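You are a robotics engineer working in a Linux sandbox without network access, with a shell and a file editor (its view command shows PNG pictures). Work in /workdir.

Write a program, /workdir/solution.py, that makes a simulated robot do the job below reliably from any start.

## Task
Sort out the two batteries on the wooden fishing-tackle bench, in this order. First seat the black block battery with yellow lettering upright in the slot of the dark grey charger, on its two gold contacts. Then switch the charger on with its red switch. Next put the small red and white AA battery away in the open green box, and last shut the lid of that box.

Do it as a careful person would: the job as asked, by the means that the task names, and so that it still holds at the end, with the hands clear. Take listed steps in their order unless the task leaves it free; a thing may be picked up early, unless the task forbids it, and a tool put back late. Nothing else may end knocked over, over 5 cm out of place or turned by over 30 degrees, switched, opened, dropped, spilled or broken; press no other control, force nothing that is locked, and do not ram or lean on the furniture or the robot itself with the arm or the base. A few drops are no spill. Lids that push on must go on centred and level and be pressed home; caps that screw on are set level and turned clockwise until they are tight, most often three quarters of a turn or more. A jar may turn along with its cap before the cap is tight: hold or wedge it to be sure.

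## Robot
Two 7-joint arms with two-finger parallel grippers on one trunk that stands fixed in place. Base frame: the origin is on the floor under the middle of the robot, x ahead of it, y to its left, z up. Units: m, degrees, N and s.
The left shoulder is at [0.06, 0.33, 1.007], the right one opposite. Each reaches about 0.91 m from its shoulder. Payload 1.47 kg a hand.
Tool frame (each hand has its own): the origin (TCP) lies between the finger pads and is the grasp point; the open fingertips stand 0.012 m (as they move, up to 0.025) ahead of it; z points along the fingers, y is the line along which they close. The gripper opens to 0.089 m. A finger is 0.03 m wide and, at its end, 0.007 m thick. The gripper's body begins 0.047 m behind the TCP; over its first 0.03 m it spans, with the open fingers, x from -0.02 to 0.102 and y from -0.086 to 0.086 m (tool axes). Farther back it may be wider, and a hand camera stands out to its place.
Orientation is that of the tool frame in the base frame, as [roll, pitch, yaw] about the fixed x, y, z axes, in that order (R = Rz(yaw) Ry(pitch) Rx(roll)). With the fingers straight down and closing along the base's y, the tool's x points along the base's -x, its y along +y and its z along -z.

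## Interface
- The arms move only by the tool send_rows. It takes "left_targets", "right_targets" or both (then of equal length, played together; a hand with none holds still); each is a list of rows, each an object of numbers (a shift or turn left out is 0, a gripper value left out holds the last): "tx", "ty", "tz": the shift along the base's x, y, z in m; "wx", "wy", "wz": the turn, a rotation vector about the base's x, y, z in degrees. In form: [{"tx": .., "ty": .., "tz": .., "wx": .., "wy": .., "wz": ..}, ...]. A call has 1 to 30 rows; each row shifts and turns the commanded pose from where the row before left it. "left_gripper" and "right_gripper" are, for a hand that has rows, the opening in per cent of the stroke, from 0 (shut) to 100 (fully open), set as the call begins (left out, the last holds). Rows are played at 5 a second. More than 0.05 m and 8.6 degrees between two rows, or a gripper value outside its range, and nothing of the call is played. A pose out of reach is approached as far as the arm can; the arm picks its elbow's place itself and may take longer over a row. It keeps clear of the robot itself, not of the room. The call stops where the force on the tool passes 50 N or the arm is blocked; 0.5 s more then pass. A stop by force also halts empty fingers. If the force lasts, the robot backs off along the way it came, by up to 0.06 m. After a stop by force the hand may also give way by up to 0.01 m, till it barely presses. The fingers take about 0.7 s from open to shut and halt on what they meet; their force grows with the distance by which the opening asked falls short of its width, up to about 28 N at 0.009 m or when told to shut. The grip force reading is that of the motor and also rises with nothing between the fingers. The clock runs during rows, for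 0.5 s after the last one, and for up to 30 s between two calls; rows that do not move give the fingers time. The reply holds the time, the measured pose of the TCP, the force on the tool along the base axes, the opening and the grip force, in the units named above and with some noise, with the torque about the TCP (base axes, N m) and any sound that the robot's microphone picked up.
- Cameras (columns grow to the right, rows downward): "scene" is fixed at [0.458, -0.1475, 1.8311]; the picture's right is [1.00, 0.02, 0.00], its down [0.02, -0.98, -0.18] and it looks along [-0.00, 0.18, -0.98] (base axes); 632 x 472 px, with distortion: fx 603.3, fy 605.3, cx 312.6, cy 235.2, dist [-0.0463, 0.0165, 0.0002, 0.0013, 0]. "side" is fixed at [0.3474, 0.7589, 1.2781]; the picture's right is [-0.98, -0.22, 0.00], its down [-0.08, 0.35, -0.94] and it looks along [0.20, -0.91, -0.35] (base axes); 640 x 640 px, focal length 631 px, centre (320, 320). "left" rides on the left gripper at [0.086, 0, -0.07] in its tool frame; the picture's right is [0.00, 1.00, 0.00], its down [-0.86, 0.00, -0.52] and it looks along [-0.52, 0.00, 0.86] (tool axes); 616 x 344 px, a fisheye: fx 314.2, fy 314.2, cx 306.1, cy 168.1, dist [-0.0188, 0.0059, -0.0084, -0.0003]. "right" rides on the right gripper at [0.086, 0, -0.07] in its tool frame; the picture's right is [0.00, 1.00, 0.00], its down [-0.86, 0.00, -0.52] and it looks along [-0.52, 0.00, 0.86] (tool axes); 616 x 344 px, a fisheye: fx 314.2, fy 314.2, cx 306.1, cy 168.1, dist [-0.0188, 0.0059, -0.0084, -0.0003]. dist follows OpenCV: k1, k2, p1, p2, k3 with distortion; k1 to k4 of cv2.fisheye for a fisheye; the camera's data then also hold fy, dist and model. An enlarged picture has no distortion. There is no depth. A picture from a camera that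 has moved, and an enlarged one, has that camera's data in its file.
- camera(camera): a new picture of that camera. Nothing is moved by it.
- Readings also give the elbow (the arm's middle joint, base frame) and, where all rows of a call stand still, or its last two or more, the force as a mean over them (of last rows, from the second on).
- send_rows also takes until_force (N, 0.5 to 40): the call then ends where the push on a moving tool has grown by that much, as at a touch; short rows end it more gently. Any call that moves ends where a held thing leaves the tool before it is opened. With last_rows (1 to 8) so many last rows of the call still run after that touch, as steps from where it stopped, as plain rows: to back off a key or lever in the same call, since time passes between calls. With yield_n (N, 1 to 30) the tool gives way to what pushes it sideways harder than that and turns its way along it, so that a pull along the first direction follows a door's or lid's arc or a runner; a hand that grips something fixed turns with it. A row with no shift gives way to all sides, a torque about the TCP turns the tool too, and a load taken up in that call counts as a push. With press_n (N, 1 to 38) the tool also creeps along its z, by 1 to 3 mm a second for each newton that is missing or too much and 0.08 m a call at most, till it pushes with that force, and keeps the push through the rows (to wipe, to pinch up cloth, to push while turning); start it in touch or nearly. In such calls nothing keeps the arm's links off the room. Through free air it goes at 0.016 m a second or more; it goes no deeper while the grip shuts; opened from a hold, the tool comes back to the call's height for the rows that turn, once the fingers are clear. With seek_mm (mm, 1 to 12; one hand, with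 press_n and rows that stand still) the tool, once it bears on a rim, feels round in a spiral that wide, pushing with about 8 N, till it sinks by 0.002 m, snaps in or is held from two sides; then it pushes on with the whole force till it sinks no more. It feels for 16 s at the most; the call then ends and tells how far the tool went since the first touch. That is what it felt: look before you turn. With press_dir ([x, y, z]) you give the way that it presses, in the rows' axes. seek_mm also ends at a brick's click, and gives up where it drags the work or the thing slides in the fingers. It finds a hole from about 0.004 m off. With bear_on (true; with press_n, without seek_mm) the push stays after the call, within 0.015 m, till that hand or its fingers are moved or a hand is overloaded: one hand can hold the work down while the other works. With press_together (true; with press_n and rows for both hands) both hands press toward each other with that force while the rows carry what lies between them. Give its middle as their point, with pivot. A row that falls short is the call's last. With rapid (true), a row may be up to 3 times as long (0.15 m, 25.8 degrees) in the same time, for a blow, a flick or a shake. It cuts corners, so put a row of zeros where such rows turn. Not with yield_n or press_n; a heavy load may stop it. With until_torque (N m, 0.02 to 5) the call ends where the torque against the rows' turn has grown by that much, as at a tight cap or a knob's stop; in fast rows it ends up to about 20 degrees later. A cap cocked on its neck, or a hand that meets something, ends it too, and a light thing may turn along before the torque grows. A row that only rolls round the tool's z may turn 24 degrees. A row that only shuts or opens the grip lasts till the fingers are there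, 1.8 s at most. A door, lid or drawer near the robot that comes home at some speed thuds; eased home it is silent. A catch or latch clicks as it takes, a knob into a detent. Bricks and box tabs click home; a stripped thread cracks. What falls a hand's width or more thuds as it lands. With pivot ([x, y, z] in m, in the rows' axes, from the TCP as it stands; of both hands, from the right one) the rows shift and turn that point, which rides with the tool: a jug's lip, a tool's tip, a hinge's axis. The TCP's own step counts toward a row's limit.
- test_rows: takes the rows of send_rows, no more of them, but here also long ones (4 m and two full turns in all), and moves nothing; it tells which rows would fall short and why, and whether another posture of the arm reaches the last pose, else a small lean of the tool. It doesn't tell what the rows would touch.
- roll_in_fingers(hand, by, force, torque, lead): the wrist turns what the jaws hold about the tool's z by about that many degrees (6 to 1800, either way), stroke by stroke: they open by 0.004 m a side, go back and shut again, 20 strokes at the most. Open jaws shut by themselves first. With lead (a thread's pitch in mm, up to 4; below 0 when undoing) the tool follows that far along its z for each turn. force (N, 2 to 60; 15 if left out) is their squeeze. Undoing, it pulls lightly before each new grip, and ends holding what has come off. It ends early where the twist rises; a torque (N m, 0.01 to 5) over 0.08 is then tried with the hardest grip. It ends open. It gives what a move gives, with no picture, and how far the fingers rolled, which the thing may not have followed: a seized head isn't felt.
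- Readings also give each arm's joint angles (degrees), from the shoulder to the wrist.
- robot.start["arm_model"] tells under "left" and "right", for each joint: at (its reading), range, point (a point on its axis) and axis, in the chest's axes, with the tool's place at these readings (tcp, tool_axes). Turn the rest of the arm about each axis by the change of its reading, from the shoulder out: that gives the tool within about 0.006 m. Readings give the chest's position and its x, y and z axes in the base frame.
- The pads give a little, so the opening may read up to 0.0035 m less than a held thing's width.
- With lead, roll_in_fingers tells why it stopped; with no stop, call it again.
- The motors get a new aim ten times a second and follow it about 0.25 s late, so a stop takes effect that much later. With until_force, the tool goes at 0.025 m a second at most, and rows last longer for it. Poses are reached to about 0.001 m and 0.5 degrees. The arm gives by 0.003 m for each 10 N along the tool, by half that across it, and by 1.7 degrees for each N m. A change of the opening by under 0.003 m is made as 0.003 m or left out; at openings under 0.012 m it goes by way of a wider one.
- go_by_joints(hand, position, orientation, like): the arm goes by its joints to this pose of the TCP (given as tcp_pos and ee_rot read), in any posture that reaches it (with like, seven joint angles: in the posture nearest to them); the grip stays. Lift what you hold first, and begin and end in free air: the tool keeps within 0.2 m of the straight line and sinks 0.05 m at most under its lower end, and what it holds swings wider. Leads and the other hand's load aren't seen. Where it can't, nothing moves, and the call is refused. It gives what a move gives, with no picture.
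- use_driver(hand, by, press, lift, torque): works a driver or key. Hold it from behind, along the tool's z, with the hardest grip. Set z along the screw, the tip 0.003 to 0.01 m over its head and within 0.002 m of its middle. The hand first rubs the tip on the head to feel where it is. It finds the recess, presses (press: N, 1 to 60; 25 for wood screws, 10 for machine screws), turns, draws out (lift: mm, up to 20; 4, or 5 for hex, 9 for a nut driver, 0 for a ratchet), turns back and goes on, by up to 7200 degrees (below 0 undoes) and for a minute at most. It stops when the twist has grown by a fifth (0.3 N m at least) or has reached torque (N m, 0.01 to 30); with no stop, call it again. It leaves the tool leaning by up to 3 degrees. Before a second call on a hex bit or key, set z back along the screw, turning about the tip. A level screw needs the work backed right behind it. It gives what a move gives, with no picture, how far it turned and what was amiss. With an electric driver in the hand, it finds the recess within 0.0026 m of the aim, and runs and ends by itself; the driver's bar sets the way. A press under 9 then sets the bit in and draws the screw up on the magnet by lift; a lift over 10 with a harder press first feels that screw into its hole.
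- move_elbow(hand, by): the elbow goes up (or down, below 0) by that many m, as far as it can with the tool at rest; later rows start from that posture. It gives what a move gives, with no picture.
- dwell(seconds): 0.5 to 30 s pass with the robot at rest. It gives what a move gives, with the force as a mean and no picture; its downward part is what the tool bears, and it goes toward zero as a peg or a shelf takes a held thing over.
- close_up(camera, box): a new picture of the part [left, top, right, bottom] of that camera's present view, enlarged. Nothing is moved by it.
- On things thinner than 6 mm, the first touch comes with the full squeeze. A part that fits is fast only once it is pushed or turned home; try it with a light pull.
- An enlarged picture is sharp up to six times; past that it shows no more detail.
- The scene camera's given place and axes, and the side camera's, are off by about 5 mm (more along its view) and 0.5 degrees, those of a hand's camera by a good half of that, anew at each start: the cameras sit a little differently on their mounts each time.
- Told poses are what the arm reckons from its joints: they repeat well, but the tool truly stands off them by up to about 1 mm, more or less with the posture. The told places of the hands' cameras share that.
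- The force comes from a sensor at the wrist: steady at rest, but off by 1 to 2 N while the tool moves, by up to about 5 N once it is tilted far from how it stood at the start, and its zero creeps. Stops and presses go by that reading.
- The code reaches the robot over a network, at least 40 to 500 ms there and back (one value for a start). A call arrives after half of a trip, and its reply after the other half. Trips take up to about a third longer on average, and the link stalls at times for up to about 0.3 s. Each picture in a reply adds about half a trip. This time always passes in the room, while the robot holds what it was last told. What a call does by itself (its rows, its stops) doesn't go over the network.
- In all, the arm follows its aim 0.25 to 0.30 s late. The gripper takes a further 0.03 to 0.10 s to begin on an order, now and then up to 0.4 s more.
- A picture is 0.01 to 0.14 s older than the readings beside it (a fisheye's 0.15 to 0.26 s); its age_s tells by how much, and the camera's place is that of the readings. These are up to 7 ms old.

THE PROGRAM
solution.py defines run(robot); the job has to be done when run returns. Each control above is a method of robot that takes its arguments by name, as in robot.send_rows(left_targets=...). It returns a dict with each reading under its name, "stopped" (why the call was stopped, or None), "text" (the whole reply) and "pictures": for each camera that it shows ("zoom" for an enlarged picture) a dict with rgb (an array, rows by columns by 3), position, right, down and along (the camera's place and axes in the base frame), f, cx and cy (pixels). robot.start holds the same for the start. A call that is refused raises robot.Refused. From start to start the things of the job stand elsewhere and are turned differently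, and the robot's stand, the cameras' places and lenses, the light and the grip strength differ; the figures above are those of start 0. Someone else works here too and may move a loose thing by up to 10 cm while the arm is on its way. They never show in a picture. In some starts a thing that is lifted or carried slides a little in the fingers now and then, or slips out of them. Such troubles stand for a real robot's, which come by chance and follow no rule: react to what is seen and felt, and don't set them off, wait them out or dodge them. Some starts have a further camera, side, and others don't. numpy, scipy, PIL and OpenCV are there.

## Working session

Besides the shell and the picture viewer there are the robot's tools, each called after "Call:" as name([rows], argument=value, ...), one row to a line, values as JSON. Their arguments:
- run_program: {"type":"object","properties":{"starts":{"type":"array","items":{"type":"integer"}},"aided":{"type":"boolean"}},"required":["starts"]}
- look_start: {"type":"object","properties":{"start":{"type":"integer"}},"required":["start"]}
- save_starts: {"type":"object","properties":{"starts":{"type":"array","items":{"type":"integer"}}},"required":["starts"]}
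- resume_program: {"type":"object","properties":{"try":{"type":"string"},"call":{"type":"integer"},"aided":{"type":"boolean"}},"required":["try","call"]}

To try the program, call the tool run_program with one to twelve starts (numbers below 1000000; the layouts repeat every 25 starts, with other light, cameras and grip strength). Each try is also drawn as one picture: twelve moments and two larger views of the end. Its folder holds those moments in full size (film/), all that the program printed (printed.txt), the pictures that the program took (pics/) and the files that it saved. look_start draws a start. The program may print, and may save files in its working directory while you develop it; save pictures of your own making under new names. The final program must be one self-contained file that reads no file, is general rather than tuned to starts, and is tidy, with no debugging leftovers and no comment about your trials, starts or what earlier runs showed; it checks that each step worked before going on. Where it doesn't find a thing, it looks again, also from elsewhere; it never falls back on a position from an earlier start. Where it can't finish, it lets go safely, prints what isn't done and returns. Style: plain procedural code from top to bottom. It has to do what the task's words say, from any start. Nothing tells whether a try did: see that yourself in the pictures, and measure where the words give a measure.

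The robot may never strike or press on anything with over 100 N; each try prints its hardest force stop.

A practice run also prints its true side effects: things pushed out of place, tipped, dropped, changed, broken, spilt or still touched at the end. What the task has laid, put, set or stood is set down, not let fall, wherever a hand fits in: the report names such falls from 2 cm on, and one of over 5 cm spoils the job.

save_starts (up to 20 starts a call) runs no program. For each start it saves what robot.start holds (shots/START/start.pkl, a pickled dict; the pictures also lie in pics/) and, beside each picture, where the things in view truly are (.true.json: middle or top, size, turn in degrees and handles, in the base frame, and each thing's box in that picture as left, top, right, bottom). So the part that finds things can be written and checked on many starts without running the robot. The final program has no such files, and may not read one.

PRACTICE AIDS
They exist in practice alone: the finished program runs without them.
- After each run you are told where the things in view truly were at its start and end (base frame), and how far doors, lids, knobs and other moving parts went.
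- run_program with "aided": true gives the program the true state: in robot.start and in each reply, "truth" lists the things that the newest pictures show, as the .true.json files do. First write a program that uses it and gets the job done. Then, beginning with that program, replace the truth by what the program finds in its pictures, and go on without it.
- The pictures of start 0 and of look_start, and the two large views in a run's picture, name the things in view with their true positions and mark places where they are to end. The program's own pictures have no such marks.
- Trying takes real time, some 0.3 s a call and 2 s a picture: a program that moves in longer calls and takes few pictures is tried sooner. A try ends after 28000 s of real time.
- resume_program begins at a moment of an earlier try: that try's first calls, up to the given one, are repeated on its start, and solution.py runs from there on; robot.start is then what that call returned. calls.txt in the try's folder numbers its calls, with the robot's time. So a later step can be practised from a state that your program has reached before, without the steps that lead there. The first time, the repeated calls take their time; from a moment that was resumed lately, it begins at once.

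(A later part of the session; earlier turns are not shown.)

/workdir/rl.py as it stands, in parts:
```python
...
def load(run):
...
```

Call:
run_program(starts=[8,23,13,14,15,17,18,19,20,21,22,24], aided=true)

```text
start 8: the program ran to its end; ended at 259 s after 109 calls; force stops 0; side effects: none; picture: runs/010_start8/film.png
truly, at the start (base frame, m): sounder battery middle [0.514, -0.109, 0.825], turned -141.0 degrees; battery charger bay top [0.77, 0.15, 0.832], turned -90.0 degrees; battery charger switch middle [0.708, 0.115, 0.835], turned to -10.0 degrees (shut -10.0, open 10.0); aa battery middle [0.405, 0.182, 0.807], turned 57.0 degrees; lure box middle [0.639, -0.046, 0.825], turned -3.0 degrees; lure box lid middle [0.642, 0.026, 0.92], turned to 100.0 degrees (shut 0.0, open 100.0); spoon lure middle [0.495, 0.297, 0.811], turned -90.0 degrees; spoon lure middle [0.499, 0.346, 0.811], turned -77.0 degrees; oil lantern middle [0.64, -0.38, 0.977], turned -90.0 degrees; lure tray middle [0.51, 0.38, 0.812], turned -90.0 degrees; wobbler lure middle [0.513, 0.395, 0.816], turned -86.0 degrees; oil lantern globe middle [0.638, -0.38, 0.929], slid to -0.0 (shut 0.0, open 0.04); oil lantern wick dial middle [0.571, -0.38, 0.832], turned to 0.0 degrees (shut 0.0, open 90.0); wobbler lure middle [0.503, 0.437, 0.816], turned -79.0 degrees; wobbler lure middle [0.504, 0.475, 0.816], turned -85.0 degrees
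truly, at the end (base frame, m): sounder battery middle [0.768, 0.148, 0.857], turned 90.0 degrees; battery charger bay top [0.77, 0.15, 0.832], turned -90.0 degrees; battery charger switch middle [0.708, 0.115, 0.835], turned to 10.0 degrees (shut -10.0, open 10.0); aa battery middle [0.643, -0.06, 0.815], turned -92.0 degrees; lure box middle [0.639, -0.045, 0.825], turned -3.0 degrees; lure box lid middle [0.639, -0.046, 0.857], turned to -0.0 degrees (shut 0.0, open 100.0); wobbler lure middle [0.486, 0.465, 0.816], turned -65.0 degrees; wobbler lure middle [0.506, 0.427, 0.816], turned -72.0 degrees; spoon lure middle [0.506, 0.375, 0.811], turned -63.0 degrees; wobbler lure middle [0.479, 0.502, 0.816], turned -71.0 degrees; spoon lure middle [0.514, 0.326, 0.811], turned -76.0 degrees; lure tray middle [0.508, 0.412, 0.812], turned -75.0 degrees; oil lantern middle [0.64, -0.38, 0.977], turned -90.0 degrees; oil lantern globe middle [0.638, -0.38, 0.929], slid to -0.0 (shut 0.0, open 0.04); oil lantern wick dial middle [0.571, -0.38, 0.832], turned to 0.0 degrees (shut 0.0, open 90.0)
truly, parts that move: battery charger switch turns from -10 (shut) to 10 (open) degrees: -10 at the start, -10 to 10 on the way, 10 at the end; lure box lid turns from 0 (shut) to 100 (open) degrees: 100 at the start, -0 to 100 on the way, -0 at the end; oil lantern globe slides from 0 (shut) to 40 (open) mm: -0 at the start, -0 to -0 on the way, -0 at the end; oil lantern wick dial turns from 0 (shut) to 90 (open) degrees: 0 at the start, 0 to 0 on the way, 0 at the end; kitchen scale tare button slides from 0 (shut) to 2 (open) mm: -0 at the start, -0 to -0 on the way, -0 at the end; tackle bench seventh drawer slides from 0 (shut) to 394 (open) mm: 0 at the start, 0 to 0 on the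 way, 0 at the end; tackle bench sixth drawer slides from 0 (shut) to 394 (open) mm: 0 at the start, 0 to 0 on the way, 0 at the end; tackle bench eighth drawer slides from 0 (shut) to 394 (open) mm: 0 at the start, 0 to 0 on the way, 0 at the end
All done.
cpu 26

start 23: the program ran to its end; ended at 365 s after 153 calls; force stops 0; side effects: none; picture: runs/010_start23/film.png
truly, at the start (base frame, m): sounder battery middle [0.486, -0.089, 0.825], turned -9.0 degrees; battery charger bay top [0.77, 0.15, 0.832], turned -90.0 degrees; battery charger switch middle [0.708, 0.115, 0.835], turned to -10.0 degrees (shut -10.0, open 10.0); aa battery middle [0.628, 0.167, 0.807], turned 72.0 degrees; lure box middle [0.497, -0.211, 0.825], turned -9.0 degrees; lure box lid middle [0.508, -0.14, 0.92], turned to 100.0 degrees (shut 0.0, open 100.0); oil lantern middle [0.64, -0.38, 0.977], turned -90.0 degrees; oil lantern globe middle [0.638, -0.38, 0.929], slid to -0.0 (shut 0.0, open 0.04); oil lantern wick dial middle [0.571, -0.38, 0.832], turned to 0.0 degrees (shut 0.0, open 90.0); spoon lure middle [0.495, 0.297, 0.811], turned -90.0 degrees; spoon lure middle [0.499, 0.346, 0.811], turned -77.0 degrees; lure tray middle [0.51, 0.38, 0.812], turned -90.0 degrees; kitchen scale tare button middle [0.744, -0.235, 0.819], slid to -0.0 (shut 0.0, open 0.002); wobbler lure middle [0.513, 0.395, 0.816], turned -86.0 degrees
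truly, at the end (base frame, m): sounder battery middle [0.769, 0.151, 0.857], turned 89.0 degrees; battery charger bay top [0.77, 0.15, 0.832], turned -90.0 degrees; battery charger switch middle [0.708, 0.115, 0.835], turned to 10.0 degrees (shut -10.0, open 10.0); aa battery middle [0.492, -0.231, 0.815], turned -98.0 degrees; lure box middle [0.497, -0.211, 0.825], turned -9.0 degrees; lure box lid middle [0.497, -0.212, 0.857], turned to -0.0 degrees (shut 0.0, open 100.0); spoon lure middle [0.499, 0.346, 0.811], turned -77.0 degrees; wobbler lure middle [0.513, 0.395, 0.816], turned -86.0 degrees; wobbler lure middle [0.503, 0.437, 0.816], turned -79.0 degrees; spoon lure middle [0.495, 0.297, 0.811], turned -90.0 degrees; lure tray middle [0.51, 0.38, 0.812], turned -90.0 degrees; wobbler lure middle [0.504, 0.475, 0.816], turned -85.0 degrees; oil lantern middle [0.64, -0.38, 0.977], turned -90.0 degrees; oil lantern globe middle [0.638, -0.38, 0.929], slid to -0.0 (shut 0.0, open 0.04); oil lantern wick dial middle [0.571, -0.38, 0.832], turned to 0.0 degrees (shut 0.0, open 90.0)
truly, parts that move: battery charger switch turns from -10 (shut) to 10 (open) degrees: -10 at the start, -10 to 10 on the way, 10 at the end; lure box lid turns from 0 (shut) to 100 (open) degrees: 100 at the start, -0 to 100 on the way, -0 at the end; oil lantern globe slides from 0 (shut) to 40 (open) mm: -0 at the start, -0 to -0 on the way, -0 at the end; oil lantern wick dial turns from 0 (shut) to 90 (open) degrees: 0 at the start, 0 to 0 on the way, 0 at the end; kitchen scale tare button slides from 0 (shut) to 2 (open) mm: -0 at the start, -0 to -0 on the way, -0 at the end; tackle bench sixth drawer slides from 0 (shut) to 394 (open) mm: 0 at the start, 0 to 0 on the way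, 0 at the end; tackle bench seventh drawer slides from 0 (shut) to 394 (open) mm: 0 at the start, 0 to 0 on the way, 0 at the end; dynamo lamp crank turns from 0 (shut) to 360 (open) degrees: 0 at the start, 0 to 0 on the way, 0 at the end
put the AA battery in the box: the box is not where it was
All done.
cpu 75

start 13: the program ran to its end; ended at 233 s after 108 calls; force stops 0; side effects: none; picture: runs/010_start13/film.png
truly, at the start (base frame, m): sounder battery middle [0.532, 0.058, 0.825], turned -85.0 degrees; battery charger bay top [0.77, 0.15, 0.832], turned -90.0 degrees; battery charger switch middle [0.708, 0.115, 0.835], turned to -10.0 degrees (shut -10.0, open 10.0); aa battery middle [0.647, 0.334, 0.807], turned 16.0 degrees; lure box middle [0.454, -0.187, 0.825], turned -20.0 degrees; lure box lid middle [0.478, -0.119, 0.92], turned to 100.0 degrees (shut 0.0, open 100.0); oil lantern middle [0.64, -0.38, 0.977], turned -90.0 degrees; oil lantern globe middle [0.638, -0.38, 0.929], slid to -0.0 (shut 0.0, open 0.04); spoon lure middle [0.495, 0.297, 0.811], turned -90.0 degrees; oil lantern wick dial middle [0.571, -0.38, 0.832], turned to 0.0 degrees (shut 0.0, open 90.0); spoon lure middle [0.499, 0.346, 0.811], turned -77.0 degrees
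truly, at the end (base frame, m): sounder battery middle [0.77, 0.148, 0.857], turned -90.0 degrees; battery charger bay top [0.77, 0.15, 0.832], turned -90.0 degrees; battery charger switch middle [0.708, 0.115, 0.835], turned to 10.0 degrees (shut -10.0, open 10.0); aa battery middle [0.452, -0.205, 0.815], turned -110.0 degrees; lure box middle [0.454, -0.186, 0.825], turned -20.0 degrees; lure box lid middle [0.454, -0.187, 0.857], turned to -0.0 degrees (shut 0.0, open 100.0); spoon lure middle [0.499, 0.346, 0.811], turned -77.0 degrees; wobbler lure middle [0.513, 0.395, 0.816], turned -86.0 degrees; wobbler lure middle [0.503, 0.437, 0.816], turned -79.0 degrees; spoon lure middle [0.495, 0.297, 0.811], turned -90.0 degrees; lure tray middle [0.51, 0.38, 0.812], turned -90.0 degrees; wobbler lure middle [0.504, 0.475, 0.816], turned -85.0 degrees; oil lantern middle [0.64, -0.38, 0.977], turned -90.0 degrees; oil lantern globe middle [0.638, -0.38, 0.929], slid to -0.0 (shut 0.0, open 0.04); oil lantern wick dial middle [0.571, -0.38, 0.832], turned to 0.0 degrees (shut 0.0, open 90.0)
truly, parts that move: battery charger switch turns from -10 (shut) to 10 (open) degrees: -10 at the start, -10 to 10 on the way, 10 at the end; lure box lid turns from 0 (shut) to 100 (open) degrees: 100 at the start, -0 to 100 on the way, -0 at the end; oil lantern globe slides from 0 (shut) to 40 (open) mm: -0 at the start, -0 to -0 on the way, -0 at the end; oil lantern wick dial turns from 0 (shut) to 90 (open) degrees: 0 at the start, 0 to 0 on the way, 0 at the end; tackle bench sixth drawer slides from 0 (shut) to 394 (open) mm: 0 at the start, 0 to 0 on the way, 0 at the end; kitchen scale tare button slides from 0 (shut) to 2 (open) mm: -0 at the start, -0 to -0 on the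 way, -0 at the end; dynamo lamp crank turns from 0 (shut) to 360 (open) degrees: 0 at the start, 0 to 0 on the way, 0 at the end; dynamo lamp switch turns from -10 (shut) to 10 (open) degrees: -10 at the start, -10 to -10 on the way, -10 at the end
All done.
cpu 27

start 14: the program ran to its end; ended at 312 s after 142 calls; force stops 0; side effects: none; picture: runs/010_start14/film.png
truly, at the start (base frame, m): sounder battery middle [0.507, 0.128, 0.825], turned -143.0 degrees; battery charger bay top [0.77, 0.2, 0.832], turned -90.0 degrees; battery charger switch middle [0.708, 0.165, 0.835], turned to -10.0 degrees (shut -10.0, open 10.0); aa battery middle [0.414, 0.196, 0.807], turned -72.0 degrees; lure box middle [0.476, -0.163, 0.825], turned -17.0 degrees; lure box lid middle [0.497, -0.095, 0.92], turned to 100.0 degrees (shut 0.0, open 100.0); spoon lure middle [0.495, 0.347, 0.811], turned -90.0 degrees; oil lantern middle [0.64, -0.33, 0.977], turned -90.0 degrees; spoon lure middle [0.499, 0.396, 0.811], turned -77.0 degrees; oil lantern globe middle [0.638, -0.33, 0.929], slid to -0.0 (shut 0.0, open 0.04); lure tray middle [0.51, 0.43, 0.812], turned -90.0 degrees; oil lantern wick dial middle [0.571, -0.33, 0.832], turned to 0.0 degrees (shut 0.0, open 90.0); wobbler lure middle [0.513, 0.445, 0.816], turned -86.0 degrees
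truly, at the end (base frame, m): sounder battery middle [0.768, 0.201, 0.857], turned 90.0 degrees; battery charger bay top [0.77, 0.2, 0.832], turned -90.0 degrees; battery charger switch middle [0.708, 0.165, 0.835], turned to 10.0 degrees (shut -10.0, open 10.0); aa battery middle [0.462, -0.179, 0.815], turned -107.0 degrees; lure box middle [0.476, -0.163, 0.825], turned -17.0 degrees; lure box lid middle [0.476, -0.164, 0.857], turned to -0.0 degrees (shut 0.0, open 100.0); spoon lure middle [0.495, 0.347, 0.811], turned -90.0 degrees; spoon lure middle [0.499, 0.396, 0.811], turned -77.0 degrees; wobbler lure middle [0.513, 0.445, 0.816], turned -86.0 degrees; lure tray middle [0.51, 0.43, 0.812], turned -90.0 degrees; wobbler lure middle [0.503, 0.487, 0.816], turned -79.0 degrees; oil lantern middle [0.64, -0.33, 0.977], turned -90.0 degrees; oil lantern globe middle [0.638, -0.33, 0.929], slid to -0.0 (shut 0.0, open 0.04); wobbler lure middle [0.504, 0.525, 0.816], turned -85.0 degrees; oil lantern wick dial middle [0.571, -0.33, 0.832], turned to 0.0 degrees (shut 0.0, open 90.0)
truly, parts that move: battery charger switch turns from -10 (shut) to 10 (open) degrees: -10 at the start, -10 to 10 on the way, 10 at the end; lure box lid turns from 0 (shut) to 100 (open) degrees: 100 at the start, -0 to 100 on the way, -0 at the end; oil lantern globe slides from 0 (shut) to 40 (open) mm: -0 at the start, -0 to -0 on the way, -0 at the end; oil lantern wick dial turns from 0 (shut) to 90 (open) degrees: 0 at the start, 0 to 0 on the way, 0 at the end; tackle bench sixth drawer slides from 0 (shut) to 394 (open) mm: 0 at the start, 0 to 0 on the way, 0 at the end; kitchen scale tare button slides from 0 (shut) to 2 (open) mm: -0 at the start, -0 to -0 on the way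, -0 at the end; dynamo lamp crank turns from 0 (shut) to 360 (open) degrees: 0 at the start, 0 to 0 on the way, 0 at the end; dynamo lamp switch turns from -10 (shut) to 10 (open) degrees: -10 at the start, -10 to -10 on the way, -10 at the end
switch the charger on: the display stays blank
switch the charger on: the display stays blank
All done.
cpu 37

start 15: the program ran to its end; ended at 417 s after 206 calls; force stops 0; side effects: none; picture: runs/010_start15/film.png
truly, at the start (base frame, m): sounder battery middle [0.483, 0.046, 0.825], turned -149.0 degrees; battery charger bay top [0.77, 0.2, 0.832], turned -90.0 degrees; battery charger switch middle [0.708, 0.165, 0.835], turned to -10.0 degrees (shut -10.0, open 10.0); aa battery middle [0.435, 0.278, 0.807], turned -22.0 degrees; lure box middle [0.561, -0.092, 0.825], turned 81.0 degrees; lure box lid middle [0.49, -0.081, 0.92], turned to 100.0 degrees (shut 0.0, open 100.0); oil lantern middle [0.64, -0.33, 0.977], turned -90.0 degrees; oil lantern globe middle [0.638, -0.33, 0.929], slid to -0.0 (shut 0.0, open 0.04); spoon lure middle [0.495, 0.347, 0.811], turned -90.0 degrees; oil lantern wick dial middle [0.571, -0.33, 0.832], turned to 0.0 degrees (shut 0.0, open 90.0)
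truly, at the end (base frame, m): sounder battery middle [0.772, 0.196, 0.857], turned -90.0 degrees; battery charger bay top [0.77, 0.2, 0.832], turned -90.0 degrees; battery charger switch middle [0.708, 0.165, 0.835], turned to 10.0 degrees (shut -10.0, open 10.0); aa battery middle [0.579, -0.102, 0.815], turned -9.0 degrees; lure box middle [0.561, -0.092, 0.825], turned 81.0 degrees; lure box lid middle [0.562, -0.092, 0.857], turned to -0.0 degrees (shut 0.0, open 100.0); spoon lure middle [0.495, 0.347, 0.811], turned -90.0 degrees; spoon lure middle [0.499, 0.396, 0.811], turned -77.0 degrees; wobbler lure middle [0.513, 0.445, 0.816], turned -86.0 degrees; lure tray middle [0.51, 0.43, 0.812], turned -90.0 degrees; wobbler lure middle [0.503, 0.487, 0.816], turned -79.0 degrees; oil lantern middle [0.64, -0.33, 0.977], turned -90.0 degrees; oil lantern globe middle [0.638, -0.33, 0.929], slid to -0.0 (shut 0.0, open 0.04); wobbler lure middle [0.504, 0.525, 0.816], turned -85.0 degrees; oil lantern wick dial middle [0.571, -0.33, 0.832], turned to 0.0 degrees (shut 0.0, open 90.0)
truly, parts that move: battery charger switch turns from -10 (shut) to 10 (open) degrees: -10 at the start, -10 to 10 on the way, 10 at the end; lure box lid turns from 0 (shut) to 100 (open) degrees: 100 at the start, -0 to 100 on the way, -0 at the end; oil lantern globe slides from 0 (shut) to 40 (open) mm: -0 at the start, -0 to -0 on the way, -0 at the end; oil lantern wick dial turns from 0 (shut) to 90 (open) degrees: 0 at the start, 0 to 0 on the way, 0 at the end; tackle bench sixth drawer slides from 0 (shut) to 394 (open) mm: 0 at the start, 0 to 0 on the way, 0 at the end; kitchen scale tare button slides from 0 (shut) to 2 (open) mm: -0 at the start, -0 to -0 on the way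, -0 at the end; tackle bench seventh drawer slides from 0 (shut) to 394 (open) mm: 0 at the start, 0 to 0 on the way, 0 at the end; dynamo lamp crank turns from 0 (shut) to 360 (open) degrees: 0 at the start, 0 to 0 on the way, 0 at the end
seat the block battery in the charger: the left hand was held up: stopped in row 7 (left hand): the held thing
seat the block battery in the charger: the left hand was held up: stopped in row 11 (left hand): the held thin
seat the block battery in the charger: the block is not where it was
seat the block battery in the charger: the block came to rest on the slot's rim
seat the block battery in the charger: the left hand was held up: stopped in row 6 (left hand): the held thing
All done.
cpu 58

start 17: the program ran to its end; ended at 276 s after 128 calls; force stops 0; side effects: none; picture: runs/010_start17/film.png
truly, at the start (base frame, m): sounder battery middle [0.564, 0.158, 0.825], turned 151.0 degrees; battery charger bay top [0.77, 0.2, 0.832], turned -90.0 degrees; battery charger switch middle [0.708, 0.165, 0.835], turned to -10.0 degrees (shut -10.0, open 10.0); aa battery middle [0.537, 0.26, 0.807], turned -168.0 degrees; lure box middle [0.461, -0.196, 0.825], turned 131.0 degrees; lure box lid middle [0.407, -0.243, 0.92], turned to 100.0 degrees (shut 0.0, open 100.0); oil lantern middle [0.64, -0.33, 0.977], turned -90.0 degrees; oil lantern globe middle [0.638, -0.33, 0.929], slid to -0.0 (shut 0.0, open 0.04); spoon lure middle [0.495, 0.347, 0.811], turned -90.0 degrees; oil lantern wick dial middle [0.571, -0.33, 0.832], turned to 0.0 degrees (shut 0.0, open 90.0)
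truly, at the end (base frame, m): sounder battery middle [0.77, 0.197, 0.857], turned 90.0 degrees; battery charger bay top [0.77, 0.2, 0.832], turned -90.0 degrees; battery charger switch middle [0.708, 0.165, 0.835], turned to 10.0 degrees (shut -10.0, open 10.0); aa battery middle [0.472, -0.182, 0.815], turned -138.0 degrees; lure box middle [0.46, -0.196, 0.825], turned 131.0 degrees; lure box lid middle [0.461, -0.196, 0.857], turned to -0.0 degrees (shut 0.0, open 100.0); spoon lure middle [0.495, 0.347, 0.811], turned -90.0 degrees; spoon lure middle [0.499, 0.396, 0.811], turned -77.0 degrees; wobbler lure middle [0.513, 0.445, 0.816], turned -86.0 degrees; lure tray middle [0.51, 0.43, 0.812], turned -90.0 degrees; wobbler lure middle [0.503, 0.487, 0.816], turned -79.0 degrees; oil lantern middle [0.64, -0.33, 0.977], turned -90.0 degrees; oil lantern globe middle [0.638, -0.33, 0.929], slid to -0.0 (shut 0.0, open 0.04); wobbler lure middle [0.504, 0.525, 0.816], turned -85.0 degrees; oil lantern wick dial middle [0.571, -0.33, 0.832], turned to 0.0 degrees (shut 0.0, open 90.0)
truly, parts that move: battery charger switch turns from -10 (shut) to 10 (open) degrees: -10 at the start, -10 to 10 on the way, 10 at the end; lure box lid turns from 0 (shut) to 100 (open) degrees: 100 at the start, -0 to 100 on the way, -0 at the end; oil lantern globe slides from 0 (shut) to 40 (open) mm: -0 at the start, -0 to -0 on the way, -0 at the end; oil lantern wick dial turns from 0 (shut) to 90 (open) degrees: 0 at the start, 0 to 0 on the way, 0 at the end; tackle bench sixth drawer slides from 0 (shut) to 394 (open) mm: 0 at the start, 0 to 0 on the way, 0 at the end; dynamo lamp crank turns from 0 (shut) to 360 (open) degrees: 0 at the start, 0 to 0 on the way, 0 at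 the end; kitchen scale tare button slides from 0 (shut) to 2 (open) mm: -0 at the start, -0 to -0 on the way, -0 at the end; dynamo lamp switch turns from -10 (shut) to 10 (open) degrees: -10 at the start, -10 to -10 on the way, -10 at the end
seat the block battery in the charger: the left hand was held up: stopped in row 14 (left hand): the held thin
All done.
cpu 35

start 18: the program ran to its end; ended at 236 s after 107 calls; force stops 0; side effects: none; picture: runs/010_start18/film.png
truly, at the start (base frame, m): sounder battery middle [0.509, 0.156, 0.825], turned 130.0 degrees; battery charger bay top [0.77, 0.15, 0.832], turned -90.0 degrees; battery charger switch middle [0.708, 0.115, 0.835], turned to -10.0 degrees (shut -10.0, open 10.0); aa battery middle [0.425, 0.132, 0.807], turned -7.0 degrees; lure box middle [0.448, -0.227, 0.825], turned -118.0 degrees; lure box lid middle [0.511, -0.261, 0.92], turned to 100.0 degrees (shut 0.0, open 100.0); spoon lure middle [0.495, 0.297, 0.811], turned -90.0 degrees; spoon lure middle [0.499, 0.346, 0.811], turned -77.0 degrees; oil lantern middle [0.64, -0.38, 0.977], turned -90.0 degrees; lure tray middle [0.51, 0.38, 0.812], turned -90.0 degrees; wobbler lure middle [0.513, 0.395, 0.816], turned -86.0 degrees; oil lantern globe middle [0.638, -0.38, 0.929], slid to -0.0 (shut 0.0, open 0.04); oil lantern wick dial middle [0.571, -0.38, 0.832], turned to 0.0 degrees (shut 0.0, open 90.0); wobbler lure middle [0.503, 0.437, 0.816], turned -79.0 degrees
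truly, at the end (base frame, m): sounder battery middle [0.769, 0.151, 0.857], turned 90.0 degrees; battery charger bay top [0.77, 0.15, 0.832], turned -90.0 degrees; battery charger switch middle [0.708, 0.115, 0.835], turned to 10.0 degrees (shut -10.0, open 10.0); aa battery middle [0.435, -0.221, 0.815], turned 152.0 degrees; lure box middle [0.449, -0.227, 0.825], turned -119.0 degrees; lure box lid middle [0.448, -0.227, 0.857], turned to -0.0 degrees (shut 0.0, open 100.0); spoon lure middle [0.499, 0.346, 0.811], turned -77.0 degrees; wobbler lure middle [0.513, 0.395, 0.816], turned -86.0 degrees; wobbler lure middle [0.503, 0.437, 0.816], turned -79.0 degrees; spoon lure middle [0.495, 0.297, 0.811], turned -90.0 degrees; lure tray middle [0.51, 0.38, 0.812], turned -90.0 degrees; wobbler lure middle [0.504, 0.475, 0.816], turned -85.0 degrees; oil lantern middle [0.64, -0.38, 0.977], turned -90.0 degrees; oil lantern globe middle [0.638, -0.38, 0.929], slid to -0.0 (shut 0.0, open 0.04); oil lantern wick dial middle [0.571, -0.38, 0.832], turned to 0.0 degrees (shut 0.0, open 90.0)
truly, parts that move: battery charger switch turns from -10 (shut) to 10 (open) degrees: -10 at the start, -10 to 10 on the way, 10 at the end; lure box lid turns from 0 (shut) to 100 (open) degrees: 100 at the start, -0 to 100 on the way, -0 at the end; oil lantern globe slides from 0 (shut) to 40 (open) mm: -0 at the start, -0 to -0 on the way, -0 at the end; oil lantern wick dial turns from 0 (shut) to 90 (open) degrees: 0 at the start, 0 to 0 on the way, 0 at the end; tackle bench sixth drawer slides from 0 (shut) to 394 (open) mm: 0 at the start, 0 to 0 on the way, 0 at the end; dynamo lamp crank turns from 0 (shut) to 360 (open) degrees: 0 at the start, 0 to 0 on the way,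 0 at the end; dynamo lamp switch turns from -10 (shut) to 10 (open) degrees: -10 at the start, -10 to -10 on the way, -10 at the end; kitchen scale tare button slides from 0 (shut) to 2 (open) mm: -0 at the start, -0 to -0 on the way, -0 at the end
All done.
cpu 26

start 19: the program ran to its end; ended at 271 s after 121 calls; force stops 0; side effects: none; picture: runs/010_start19/film.png
truly, at the start (base frame, m): sounder battery middle [0.658, 0.048, 0.825], turned -39.0 degrees; battery charger bay top [0.82, 0.1, 0.832], turned -90.0 degrees; battery charger switch middle [0.758, 0.065, 0.835], turned to -10.0 degrees (shut -10.0, open 10.0); aa battery middle [0.458, 0.136, 0.807], turned 69.0 degrees; lure box middle [0.666, -0.131, 0.825], turned -142.0 degrees; lure box lid middle [0.711, -0.187, 0.92], turned to 100.0 degrees (shut 0.0, open 100.0); spoon lure middle [0.545, 0.247, 0.811], turned -90.0 degrees; spoon lure middle [0.549, 0.296, 0.811], turned -77.0 degrees; wobbler lure middle [0.563, 0.345, 0.816], turned -86.0 degrees; lure tray middle [0.56, 0.33, 0.812], turned -90.0 degrees; wobbler lure middle [0.553, 0.387, 0.816], turned -79.0 degrees; wobbler lure middle [0.554, 0.425, 0.816], turned -85.0 degrees
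truly, at the end (base frame, m): sounder battery middle [0.82, 0.098, 0.857], turned -90.0 degrees; battery charger bay top [0.82, 0.1, 0.832], turned -90.0 degrees; battery charger switch middle [0.758, 0.065, 0.835], turned to 10.0 degrees (shut -10.0, open 10.0); aa battery middle [0.65, -0.117, 0.815], turned 129.0 degrees; lure box middle [0.666, -0.131, 0.825], turned -142.0 degrees; lure box lid middle [0.666, -0.131, 0.857], turned to -0.0 degrees (shut 0.0, open 100.0); wobbler lure middle [0.553, 0.387, 0.816], turned -79.0 degrees; wobbler lure middle [0.563, 0.345, 0.816], turned -86.0 degrees; wobbler lure middle [0.554, 0.425, 0.816], turned -85.0 degrees; spoon lure middle [0.549, 0.296, 0.811], turned -77.0 degrees; lure tray middle [0.56, 0.33, 0.812], turned -90.0 degrees; spoon lure middle [0.545, 0.247, 0.811], turned -90.0 degrees
truly, parts that move: battery charger switch turns from -10 (shut) to 10 (open) degrees: -10 at the start, -10 to 10 on the way, 10 at the end; lure box lid turns from 0 (shut) to 100 (open) degrees: 100 at the start, -0 to 100 on the way, -0 at the end; oil lantern globe slides from 0 (shut) to 40 (open) mm: -0 at the start, -0 to -0 on the way, -0 at the end; oil lantern wick dial turns from 0 (shut) to 90 (open) degrees: 0 at the start, 0 to 0 on the way, 0 at the end; tackle bench sixth drawer slides from 0 (shut) to 394 (open) mm: 0 at the start, 0 to 0 on the way, 0 at the end; kitchen scale tare button slides from 0 (shut) to 2 (open) mm: -0 at the start, -0 to -0 on the way, -0 at the end; dynamo lamp crank turns from 0 (shut) to 360 (open) degrees: 0 at the start, 0 to 0 on the way, 0 at the end; dynamo lamp switch turns from -10 (shut) to 10 (open) degrees: -10 at the start, -10 to -10 on the way, -10 at the end
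seat the block battery in the charger: the block is not where it was
All done.
cpu 33

start 20: the program ran to its end; ended at 229 s after 107 calls; force stops 0; side effects: none; picture: runs/010_start20/film.png
truly, at the start (base frame, m): sounder battery middle [0.521, 0.099, 0.825], turned -105.0 degrees; battery charger bay top [0.77, 0.15, 0.832], turned -90.0 degrees; battery charger switch middle [0.708, 0.115, 0.835], turned to -10.0 degrees (shut -10.0, open 10.0); aa battery middle [0.634, 0.304, 0.807], turned -58.0 degrees; lure box middle [0.48, -0.173, 0.825], turned -58.0 degrees; lure box lid middle [0.541, -0.135, 0.92], turned to 100.0 degrees (shut 0.0, open 100.0); spoon lure middle [0.495, 0.297, 0.811], turned -90.0 degrees; spoon lure middle [0.499, 0.346, 0.811], turned -77.0 degrees; oil lantern middle [0.64, -0.38, 0.977], turned -90.0 degrees; wobbler lure middle [0.513, 0.395, 0.816], turned -86.0 degrees; lure tray middle [0.51, 0.38, 0.812], turned -90.0 degrees; oil lantern globe middle [0.638, -0.38, 0.929], slid to -0.0 (shut 0.0, open 0.04); oil lantern wick dial middle [0.571, -0.38, 0.832], turned to 0.0 degrees (shut 0.0, open 90.0); wobbler lure middle [0.503, 0.437, 0.816], turned -79.0 degrees; wobbler lure middle [0.504, 0.475, 0.816], turned -85.0 degrees
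truly, at the end (base frame, m): sounder battery middle [0.77, 0.148, 0.857], turned -90.0 degrees; battery charger bay top [0.77, 0.15, 0.832], turned -90.0 degrees; battery charger switch middle [0.708, 0.115, 0.835], turned to 10.0 degrees (shut -10.0, open 10.0); aa battery middle [0.46, -0.179, 0.815], turned -147.0 degrees; lure box middle [0.481, -0.172, 0.825], turned -58.0 degrees; lure box lid middle [0.48, -0.173, 0.857], turned to -0.0 degrees (shut 0.0, open 100.0); spoon lure middle [0.499, 0.346, 0.811], turned -77.0 degrees; wobbler lure middle [0.513, 0.395, 0.816], turned -86.0 degrees; spoon lure middle [0.495, 0.297, 0.811], turned -90.0 degrees; wobbler lure middle [0.503, 0.437, 0.816], turned -79.0 degrees; lure tray middle [0.51, 0.38, 0.812], turned -90.0 degrees; wobbler lure middle [0.504, 0.475, 0.816], turned -85.0 degrees; oil lantern middle [0.64, -0.38, 0.977], turned -90.0 degrees; oil lantern globe middle [0.638, -0.38, 0.929], slid to -0.0 (shut 0.0, open 0.04); oil lantern wick dial middle [0.571, -0.38, 0.832], turned to 0.0 degrees (shut 0.0, open 90.0)
truly, parts that move: battery charger switch turns from -10 (shut) to 10 (open) degrees: -10 at the start, -10 to 10 on the way, 10 at the end; lure box lid turns from 0 (shut) to 100 (open) degrees: 100 at the start, -0 to 100 on the way, -0 at the end; oil lantern globe slides from 0 (shut) to 40 (open) mm: -0 at the start, -0 to -0 on the way, -0 at the end; oil lantern wick dial turns from 0 (shut) to 90 (open) degrees: 0 at the start, 0 to 0 on the way, 0 at the end; kitchen scale tare button slides from 0 (shut) to 2 (open) mm: -0 at the start, -0 to -0 on the way, -0 at the end; dynamo lamp crank turns from 0 (shut) to 360 (open) degrees: 0 at the start, 0 to 0 on the way,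 0 at the end; dynamo lamp switch turns from -10 (shut) to 10 (open) degrees: -10 at the start, -10 to -10 on the way, -10 at the end
All done.
cpu 28

start 21: the program ran to its end; ended at 258 s after 107 calls; force stops 0; side effects: none; picture: runs/010_start21/film.png
truly, at the start (base frame, m): sounder battery middle [0.543, 0.006, 0.825], turned 6.0 degrees; battery charger bay top [0.77, 0.15, 0.832], turned -90.0 degrees; battery charger switch middle [0.708, 0.115, 0.835], turned to -10.0 degrees (shut -10.0, open 10.0); aa battery middle [0.626, 0.174, 0.807], turned 24.0 degrees; lure box middle [0.484, -0.206, 0.825], turned -69.0 degrees; lure box lid middle [0.551, -0.18, 0.92], turned to 100.0 degrees (shut 0.0, open 100.0); oil lantern middle [0.64, -0.38, 0.977], turned -90.0 degrees; oil lantern globe middle [0.638, -0.38, 0.929], slid to -0.0 (shut 0.0, open 0.04); spoon lure middle [0.495, 0.297, 0.811], turned -90.0 degrees; spoon lure middle [0.499, 0.346, 0.811], turned -77.0 degrees; oil lantern wick dial middle [0.571, -0.38, 0.832], turned to 0.0 degrees (shut 0.0, open 90.0)
truly, at the end (base frame, m): sounder battery middle [0.771, 0.152, 0.857], turned 90.0 degrees; battery charger bay top [0.77, 0.15, 0.832], turned -90.0 degrees; battery charger switch middle [0.708, 0.115, 0.835], turned to 10.0 degrees (shut -10.0, open 10.0); aa battery middle [0.469, -0.218, 0.815], turned -159.0 degrees; lure box middle [0.485, -0.206, 0.825], turned -69.0 degrees; lure box lid middle [0.484, -0.206, 0.857], turned to -0.0 degrees (shut 0.0, open 100.0); spoon lure middle [0.499, 0.346, 0.811], turned -77.0 degrees; wobbler lure middle [0.513, 0.395, 0.816], turned -86.0 degrees; wobbler lure middle [0.503, 0.437, 0.816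], turned -79.0 degrees; spoon lure middle [0.495, 0.297, 0.811], turned -90.0 degrees; lure tray middle [0.51, 0.38, 0.812], turned -90.0 degrees; wobbler lure middle [0.504, 0.475, 0.816], turned -85.0 degrees; oil lantern middle [0.64, -0.38, 0.977], turned -90.0 degrees; oil lantern globe middle [0.638, -0.38, 0.929], slid to -0.0 (shut 0.0, open 0.04); oil lantern wick dial middle [0.571, -0.38, 0.832], turned to 0.0 degrees (shut 0.0, open 90.0)
truly, parts that move: battery charger switch turns from -10 (shut) to 10 (open) degrees: -10 at the start, -10 to 10 on the way, 10 at the end; lure box lid turns from 0 (shut) to 100 (open) degrees: 100 at the start, -0 to 100 on the way, -0 at the end; oil lantern globe slides from 0 (shut) to 40 (open) mm: -0 at the start, -0 to -0 on the way, -0 at the end; oil lantern wick dial turns from 0 (shut) to 90 (open) degrees: 0 at the start, 0 to 0 on the way, 0 at the end; kitchen scale tare button slides from 0 (shut) to 2 (open) mm: -0 at the start, -0 to -0 on the way, -0 at the end; dynamo lamp crank turns from 0 (shut) to 360 (open) degrees: 0 at the start, 0 to 0 on the way, 0 at the end; dynamo lamp switch turns from -10 (shut) to 10 (open) degrees: -10 at the start, -10 to -10 on the way, -10 at the end; tackle bench sixth drawer slides from 0 (shut) to 394 (open) mm: 0 at the start, 0 to 0 on the way, 0 at the end
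All done.
cpu 26

start 22: the program ran to its end; ended at 262 s after 126 calls; force stops 0; side effects: none; picture: runs/010_start22/film.png
truly, at the start (base frame, m): sounder battery middle [0.573, -0.043, 0.825], turned 79.0 degrees; battery charger bay top [0.77, 0.15, 0.832], turned -90.0 degrees; battery charger switch middle [0.708, 0.115, 0.835], turned to -10.0 degrees (shut -10.0, open 10.0); aa battery middle [0.554, 0.108, 0.807], turned 69.0 degrees; lure box middle [0.512, -0.194, 0.825], turned 86.0 degrees; lure box lid middle [0.441, -0.188, 0.92], turned to 100.0 degrees (shut 0.0, open 100.0); spoon lure middle [0.495, 0.297, 0.811], turned -90.0 degrees; spoon lure middle [0.499, 0.346, 0.811], turned -77.0 degrees; oil lantern middle [0.64, -0.38, 0.977], turned -90.0 degrees; lure tray middle [0.51, 0.38, 0.812], turned -90.0 degrees; wobbler lure middle [0.513, 0.395, 0.816], turned -86.0 degrees; oil lantern globe middle [0.638, -0.38, 0.929], slid to -0.0 (shut 0.0, open 0.04)
truly, at the end (base frame, m): sounder battery middle [0.771, 0.149, 0.857], turned 90.0 degrees; battery charger bay top [0.77, 0.15, 0.832], turned -90.0 degrees; battery charger switch middle [0.708, 0.115, 0.835], turned to 10.0 degrees (shut -10.0, open 10.0); aa battery middle [0.527, -0.196, 0.815], turned -5.0 degrees; lure box middle [0.512, -0.194, 0.825], turned 86.0 degrees; lure box lid middle [0.513, -0.194, 0.857], turned to -0.0 degrees (shut 0.0, open 100.0); spoon lure middle [0.499, 0.346, 0.811], turned -77.0 degrees; wobbler lure middle [0.513, 0.395, 0.816], turned -86.0 degrees; wobbler lure middle [0.503, 0.437, 0.816], turned -79.0 degrees; spoon lure middle [0.495, 0.297, 0.811], turned -90.0 degrees; lure tray middle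 [0.51, 0.38, 0.812], turned -90.0 degrees; wobbler lure middle [0.504, 0.475, 0.816], turned -85.0 degrees; oil lantern middle [0.64, -0.38, 0.977], turned -90.0 degrees; oil lantern globe middle [0.638, -0.38, 0.929], slid to -0.0 (shut 0.0, open 0.04); oil lantern wick dial middle [0.571, -0.38, 0.832], turned to 0.0 degrees (shut 0.0, open 90.0)
truly, parts that move: battery charger switch turns from -10 (shut) to 10 (open) degrees: -10 at the start, -10 to 10 on the way, 10 at the end; lure box lid turns from 0 (shut) to 100 (open) degrees: 100 at the start, -0 to 100 on the way, -0 at the end; oil lantern globe slides from 0 (shut) to 40 (open) mm: -0 at the start, -0 to -0 on the way, -0 at the end; oil lantern wick dial turns from 0 (shut) to 90 (open) degrees: 0 at the start, 0 to 0 on the way, 0 at the end; kitchen scale tare button slides from 0 (shut) to 2 (open) mm: -0 at the start, -0 to -0 on the way, -0 at the end; tackle bench sixth drawer slides from 0 (shut) to 394 (open) mm: 0 at the start, 0 to 0 on the way, 0 at the end; tackle bench seventh drawer slides from 0 (shut) to 394 (open) mm: 0 at the start, 0 to 0 on the way, 0 at the end; dynamo lamp crank turns from 0 (shut) to 360 (open) degrees: 0 at the start, 0 to 0 on the way, 0 at the end
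seat the block battery in the charger: the left hand was held up: stopped in row 14 (left hand): the held thin
All done.
cpu 30

start 24: the program ran to its end; ended at 272 s after 125 calls; force stops 0; side effects: none; picture: runs/010_start24/film.png
truly, at the start (base frame, m): sounder battery middle [0.737, 0.018, 0.825], turned 107.0 degrees; battery charger bay top [0.77, 0.15, 0.832], turned -90.0 degrees; battery charger switch middle [0.708, 0.115, 0.835], turned to -10.0 degrees (shut -10.0, open 10.0); aa battery middle [0.421, 0.115, 0.807], turned -165.0 degrees; lure box middle [0.6, -0.129, 0.825], turned 23.0 degrees; lure box lid middle [0.572, -0.063, 0.92], turned to 100.0 degrees (shut 0.0, open 100.0); spoon lure middle [0.495, 0.297, 0.811], turned -90.0 degrees; oil lantern middle [0.64, -0.38, 0.977], turned -90.0 degrees; spoon lure middle [0.499, 0.346, 0.811], turned -77.0 degrees; oil lantern globe middle [0.638, -0.38, 0.929], slid to -0.0 (shut 0.0, open 0.04); wobbler lure middle [0.513, 0.395, 0.816], turned -86.0 degrees; oil lantern wick dial middle [0.571, -0.38, 0.832], turned to 0.0 degrees (shut 0.0, open 90.0); lure tray middle [0.51, 0.38, 0.812], turned -90.0 degrees; wobbler lure middle [0.503, 0.437, 0.816], turned -79.0 degrees
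truly, at the end (base frame, m): sounder battery middle [0.771, 0.148, 0.857], turned 90.0 degrees; battery charger bay top [0.77, 0.15, 0.832], turned -90.0 degrees; battery charger switch middle [0.708, 0.115, 0.835], turned to 10.0 degrees (shut -10.0, open 10.0); aa battery middle [0.603, -0.144, 0.815], turned 112.0 degrees; lure box middle [0.6, -0.128, 0.825], turned 23.0 degrees; lure box lid middle [0.6, -0.129, 0.857], turned to -0.0 degrees (shut 0.0, open 100.0); spoon lure middle [0.499, 0.346, 0.811], turned -77.0 degrees; wobbler lure middle [0.513, 0.395, 0.816], turned -86.0 degrees; wobbler lure middle [0.503, 0.437, 0.816], turned -79.0 degrees; spoon lure middle [0.495, 0.297, 0.811], turned -90.0 degrees; lure tray middle [0.51, 0.38, 0.812], turned -90.0 degrees; wobbler lure middle [0.504, 0.475, 0.816], turned -85.0 degrees; oil lantern middle [0.64, -0.38, 0.977], turned -90.0 degrees; oil lantern globe middle [0.638, -0.38, 0.929], slid to -0.0 (shut 0.0, open 0.04); oil lantern wick dial middle [0.571, -0.38, 0.832], turned to 0.0 degrees (shut 0.0, open 90.0)
truly, parts that move: battery charger switch turns from -10 (shut) to 10 (open) degrees: -10 at the start, -10 to 10 on the way, 10 at the end; lure box lid turns from 0 (shut) to 100 (open) degrees: 100 at the start, -0 to 100 on the way, -0 at the end; oil lantern globe slides from 0 (shut) to 40 (open) mm: -0 at the start, -0 to -0 on the way, -0 at the end; oil lantern wick dial turns from 0 (shut) to 90 (open) degrees: 0 at the start, 0 to 0 on the way, 0 at the end; kitchen scale tare button slides from 0 (shut) to 2 (open) mm: -0 at the start, -0 to -0 on the way, -0 at the end; dynamo lamp crank turns from 0 (shut) to 360 (open) degrees: 0 at the start, 0 to 0 on the way, 0 at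 the end; dynamo lamp switch turns from -10 (shut) to 10 (open) degrees: -10 at the start, -10 to -10 on the way, -10 at the end
seat the block battery in the charger: the left hand was held up: stopped in row 8 (left hand): the held thing
All done.
cpu 32
```

```bash
cd /workdir && export OMP_NUM_THREADS=1; python - <<'E'
from rl import *
for run in ('runs/008_start8','runs/010_start8'):
    last=None
    for p in sorted(glob.glob(run+'/p[0-9]*.pkl')):
        d=pickle.load(open(p,'rb'))
        for t in d['truth'] or []:
            if t['name']=='lure tray':
                k=(t['centre'],t['yaw'])
                if k!=last: print(p,k,t['size'],'prev',globals().get('prev'),d['tool']['left'][0][:3,3],d['tool']['right'][0][:3,3])
                last=k; prev=p
E
cut -c1-170 runs/010_start8/log.txt | sed -n 4,40p; echo; grep -A28 "press height 0.00" runs/010_start14/log.txt | head -26 | cut -c1-150; echo; cut -c1-170 runs/010_start15/log.txt | head -62
```

```text
runs/008_start8/p004.pkl ([0.51, 0.38, 0.812], -90.0) [0.24, 0.13, 0.025] prev None [0.4003 0.3599 1.1501] [ 0.2707 -0.3607  1.1295]
runs/010_start8/p004.pkl ([0.51, 0.38, 0.812], -90.0) [0.24, 0.13, 0.025] prev runs/008_start8/p090.pkl [0.4003 0.3601 1.1498] [ 0.2706 -0.3608  1.1295]
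runs/010_start8/p027.pkl ([0.508, 0.412, 0.812], -75.0) [0.24, 0.13, 0.025] prev runs/010_start8/p014.pkl [0.7674 0.2252 0.899 ] [ 0.2701 -0.3598  1.1299]
[17] look l block 0.97 err [-1.3 -1.9] 0.5 
[19] look l block 0.97 err [-1.3 -1.9] 0.5 
[21] look l block 0.94 err [-1.4 -1.8] 0.5 
[24] lifted t=53.3 27.7
[27] look l charger 0.98 err [-0.5 -0.1] 0.3 
[31]    l [0.7686, 0.1562, 0.8803] F [2.5, 0.3, -2.3] w 0.0451   TOUCH t=72.4 
[31] lower 0.0016
[34] look l charger 0.77 err [-0.7  0.1] 0.4 
[37]    l [0.7692, 0.1624, 0.9092] F [2.6, -0.1, 0.2] w 0.0   TOUCH t=85.7 
[38]    l [0.7692, 0.1625, 0.9091] F [2.6, 0.1, 0.5] w 0.0   TOUCH t=87.7 
[38] press height 0.0017
[48] look l charger 0.99 err [-0.8 -1.2] 0.2 
[52]    l [0.7142, 0.1139, 0.8662] F [-0.2, 0.1, 0.8] w 0.0   TOUCH t=123.2 
[53]    l [0.7149, 0.1139, 0.8629] F [0.2, -0.2, 1.4] w 0.0  click TOUCH t=125.6 
[53] press height -0.0028
[58] look l charger 0.99 err [-0.6 -1. ] 0.5 
[63] take cell right final room 0.016 w 0.0142 slant 0 [ 0.41  0.18  0.83 -0.   -0.   57.29] -> [  0.64  -0.06   0.83   0.     0.   -92.38] err [ 0.6 -1. ] 0.3
[66] look r cell 1.00 err [-1.3 -1.3] 0.2 
[68] look r cell 0.96 err [-1.5 -1.1] -0.2 
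[72] lifted t=167.5 28.1
[75] look r box 0.96 err [-0.6  1.5] 0.8 lid 100
[79]    r [0.6383, -0.0594, 0.8352] F [0.3, 0.2, 0.5] w 0.014   TOUCH t=185.8 
[79] lower 0.0002
[82] look r box 0.94 err [-0.5  0.9] 0.2 lid 100
[83] look r cell 0.93 err [0.8 1.1] 0.5 
[92] look r box 0.84 err [2.6 2.9] -0.2 lid 100
[96]    r [0.5968, -0.0972, 0.9266] F [0.2, 0.7, 0.1] w 0.0497  thud  t=230.3 
[98] look r box 0.89 err [-0.7  1.4] 0.5 lid 0
[102]    r [0.6815, -0.0879, 0.8879] F [0.3, 0.8, 1.2] w 0.0   TOUCH t=243.8 
[103]    r [0.6816, -0.0878, 0.8877] F [0.2, 0.5, 2.1] w 0.0   TOUCH t=245.9 
[103] press height 0.0019
All done.
cpu 26

[137] press height 0.0017
All done.
cpu 37

[5] lens [-1.   0.1  0.6] 0.87
[8] lens [-1.4 -0.4 -3.8] 0.82
[14] take block left final room 0.022 w 0.07 slant 0 [  0.48   0.05   0.84 -34.44 -20.35 -59.42] -> [  0.76   0.2    0.88   0.38 -40.     0.54] err [-0.9 -0.3] -0.4
[17] look l block 0.98 err [-0.7 -1.3] -0.2 
[19] look l block 0.97 err [-0.6 -1.5] -0.3 
[21] look l block 0.96 err [-0.5 -1.4] -0.1 
[24] lifted t=48.4 27.9
[25]    l [0.5294, 0.0852, 0.9494] F [-0.3, 0.4, -0.6] w 0.0  thud SLIP in row 7  t=51.7 
Setback while trying to seat the block battery in the charger: the left hand was held up: stopped in row 7 (left hand): the held thing left the tool; the commanded pose i
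[26] HELD off [ -13.   -10.8 -104.4] tilt 0
[34] take block left final room 0.030 w 0.07 slant 0 [  0.52   0.07   0.84 -21.74 -12.35 -60.4 ] -> [  0.77   0.2    0.88   0.18 -25.     0.41] err [-1.2 -0.1] -0.4
[37] look l block 0.98 err [-1.4 -1.1] -0.5 
[39] look l block 0.98 err [-1. -1.] -0.7 
[41] look l block 0.97 err [-1.1 -0.9] -0.5 
[44] lifted t=83.1 27.8
[45]    l [0.6248, 0.1916, 0.8793] F [-0.1, 0.0, -0.3] w 0.0   SLIP in row 11 t=86.8 
Setback while trying to seat the block battery in the charger: the left hand was held up: stopped in row 11 (left hand): the held thing left the tool; the commanded pose 
[46] HELD off [-50.  -28.5 -35.2] tilt 0
[55] take block left final room 0.030 w 0.07 slant 0 [  0.57   0.16   0.84  -0.3  -25.    -0.68] -> [  0.77   0.2    0.88   0.32 -25.     0.73] err [-0.9 -1.5] -0.7
[58] look l block 0.99 err [ 0.3 -1.8] -0.7 
[60] look l block 0.97 err [ 0.8 -2.4] -0.7 
Setback while trying to seat the block battery in the charger: the block is not where it was
[66] take block left final room 0.030 w 0.07 slant 0 [  0.61   0.2    0.84   0.2  -25.     0.45] -> [  0.77   0.2    0.88   0.23 -25.     0.53] err [-0.8 -2. ] -0.5
[69] look l block 0.96 err [ 0.4 -2.1] -0.5 
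[71] look l block 0.97 err [ 0.3 -2.1] -0.6 
[73] look l block 0.96 err [ 0.1 -2.2] -0.8 
[76] lifted t=139.6 27.4
[78] look l charger 0.99 err [ 0.9 -2.8] -0.3 
[81]    l [0.7676, 0.1967, 0.8918] F [-0.1, 0.0, -2.6] w 0.0699   TOUCH t=147.7 
[81] lower 0.0157
Setback while trying to seat the block battery in the charger: the block came to rest on the slot's rim
[88]    l [0.5369, 0.0892, 0.844] F [-0.3, 0.1, -2.8] w 0.0699   TOUCH t=162.4 
[88] lower -0.0001
[94] take block left final room 0.030 w 0.07 slant 0 [   0.54    0.09    0.84    0.41   30.   -180.79] -> [  0.76   0.2    0.88   0.28 -30.     0.53] err [-1.  -0.9] 0.2
[97] look l block 1.00 err [0.4 0.5] 0.1 
[99] look l block 1.00 err [0.3 0.7] 0.1 
[101] look l block 0.97 err [0.2 0.4] 0.1 
[104] lifted t=194.1 27.9
[105]    l [0.5588, 0.107, 0.8799] F [-0.2, -0.3, -0.8] w 0.0239   SLIP in row 6  t=197.4 
Setback while trying to seat the block battery in the charger: the left hand was held up: stopped in row 6 (left hand): the held thing left the tool; the commanded pose i
[106] HELD off [-14.4 -12.2 -35.3] tilt 0
[115] take block left final room 0.021 w 0.07 slant 0 [  0.54   0.1    0.84   4.2  -24.64   9.67] -> [  0.77   0.2    0.88   0.25 -25.     0.57] err [-0.5 -0.6] -0.3
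[118] look l block 1.00 err [ 1.  -1.5] -0.1 
[120] look l block 0.99 err [ 1.  -1.8] -0.2 
[122] look l block 0.96 err [ 1.  -1.7] -0.1 
[125] lifted t=234.4 27.8
[127] look l charger 0.99 err [ 0.9 -2.9] -0.3 
[131]    l [0.7678, 0.1968, 0.8763] F [-0.4, 0.1, -2.8] w 0.0699   TOUCH t=246.4 
[131] lower 0.0002
[134] look l charger 0.97 err [ 0.4 -2. ] -0.3 
[137]    l [0.7728, 0.1978, 0.9103] F [0.0, 0.3, -0.1] w 0.0   TOUCH t=258.9 
[138]    l [0.7728, 0.1977, 0.9102] F [-0.6, 0.7, -0.1] w 0.0   TOUCH t=260.8 
[138] press height 0.0003
[148] look l charger 0.99 err [ 0.5 -2.3] -0.4 
[152]    l [0.7129, 0.1632, 0.8646] F [-0.9, 0.5, 0.5] w 0.0   TOUCH t=293.6 
[153]    l [0.7136, 0.1631, 0.861] F [0.3, 0.3, 0.6] w 0.0  click TOUCH t=296.2 
[153] press height -0.0044
[158] look l charger 0.99 err [ 0.3 -2.6] -0.4 
[163] take cell left final room 0.016 w 0.0142 slant 0 [  0.43   0.28   0.83  -0.     0.   -21.56] -> [ 0.57 -0.09  0.83 -0.    0.   -9.43] err [-0.5 -0.8] 0.4
[166] look l cell 0.91 err [-1.9 -1.6] -0.0 
[168] look l cell 0.87 err [-3.7 -0.5] -0.1 
[172] HELD off [ 3.6 -1.8  0.3] tilt 3
```

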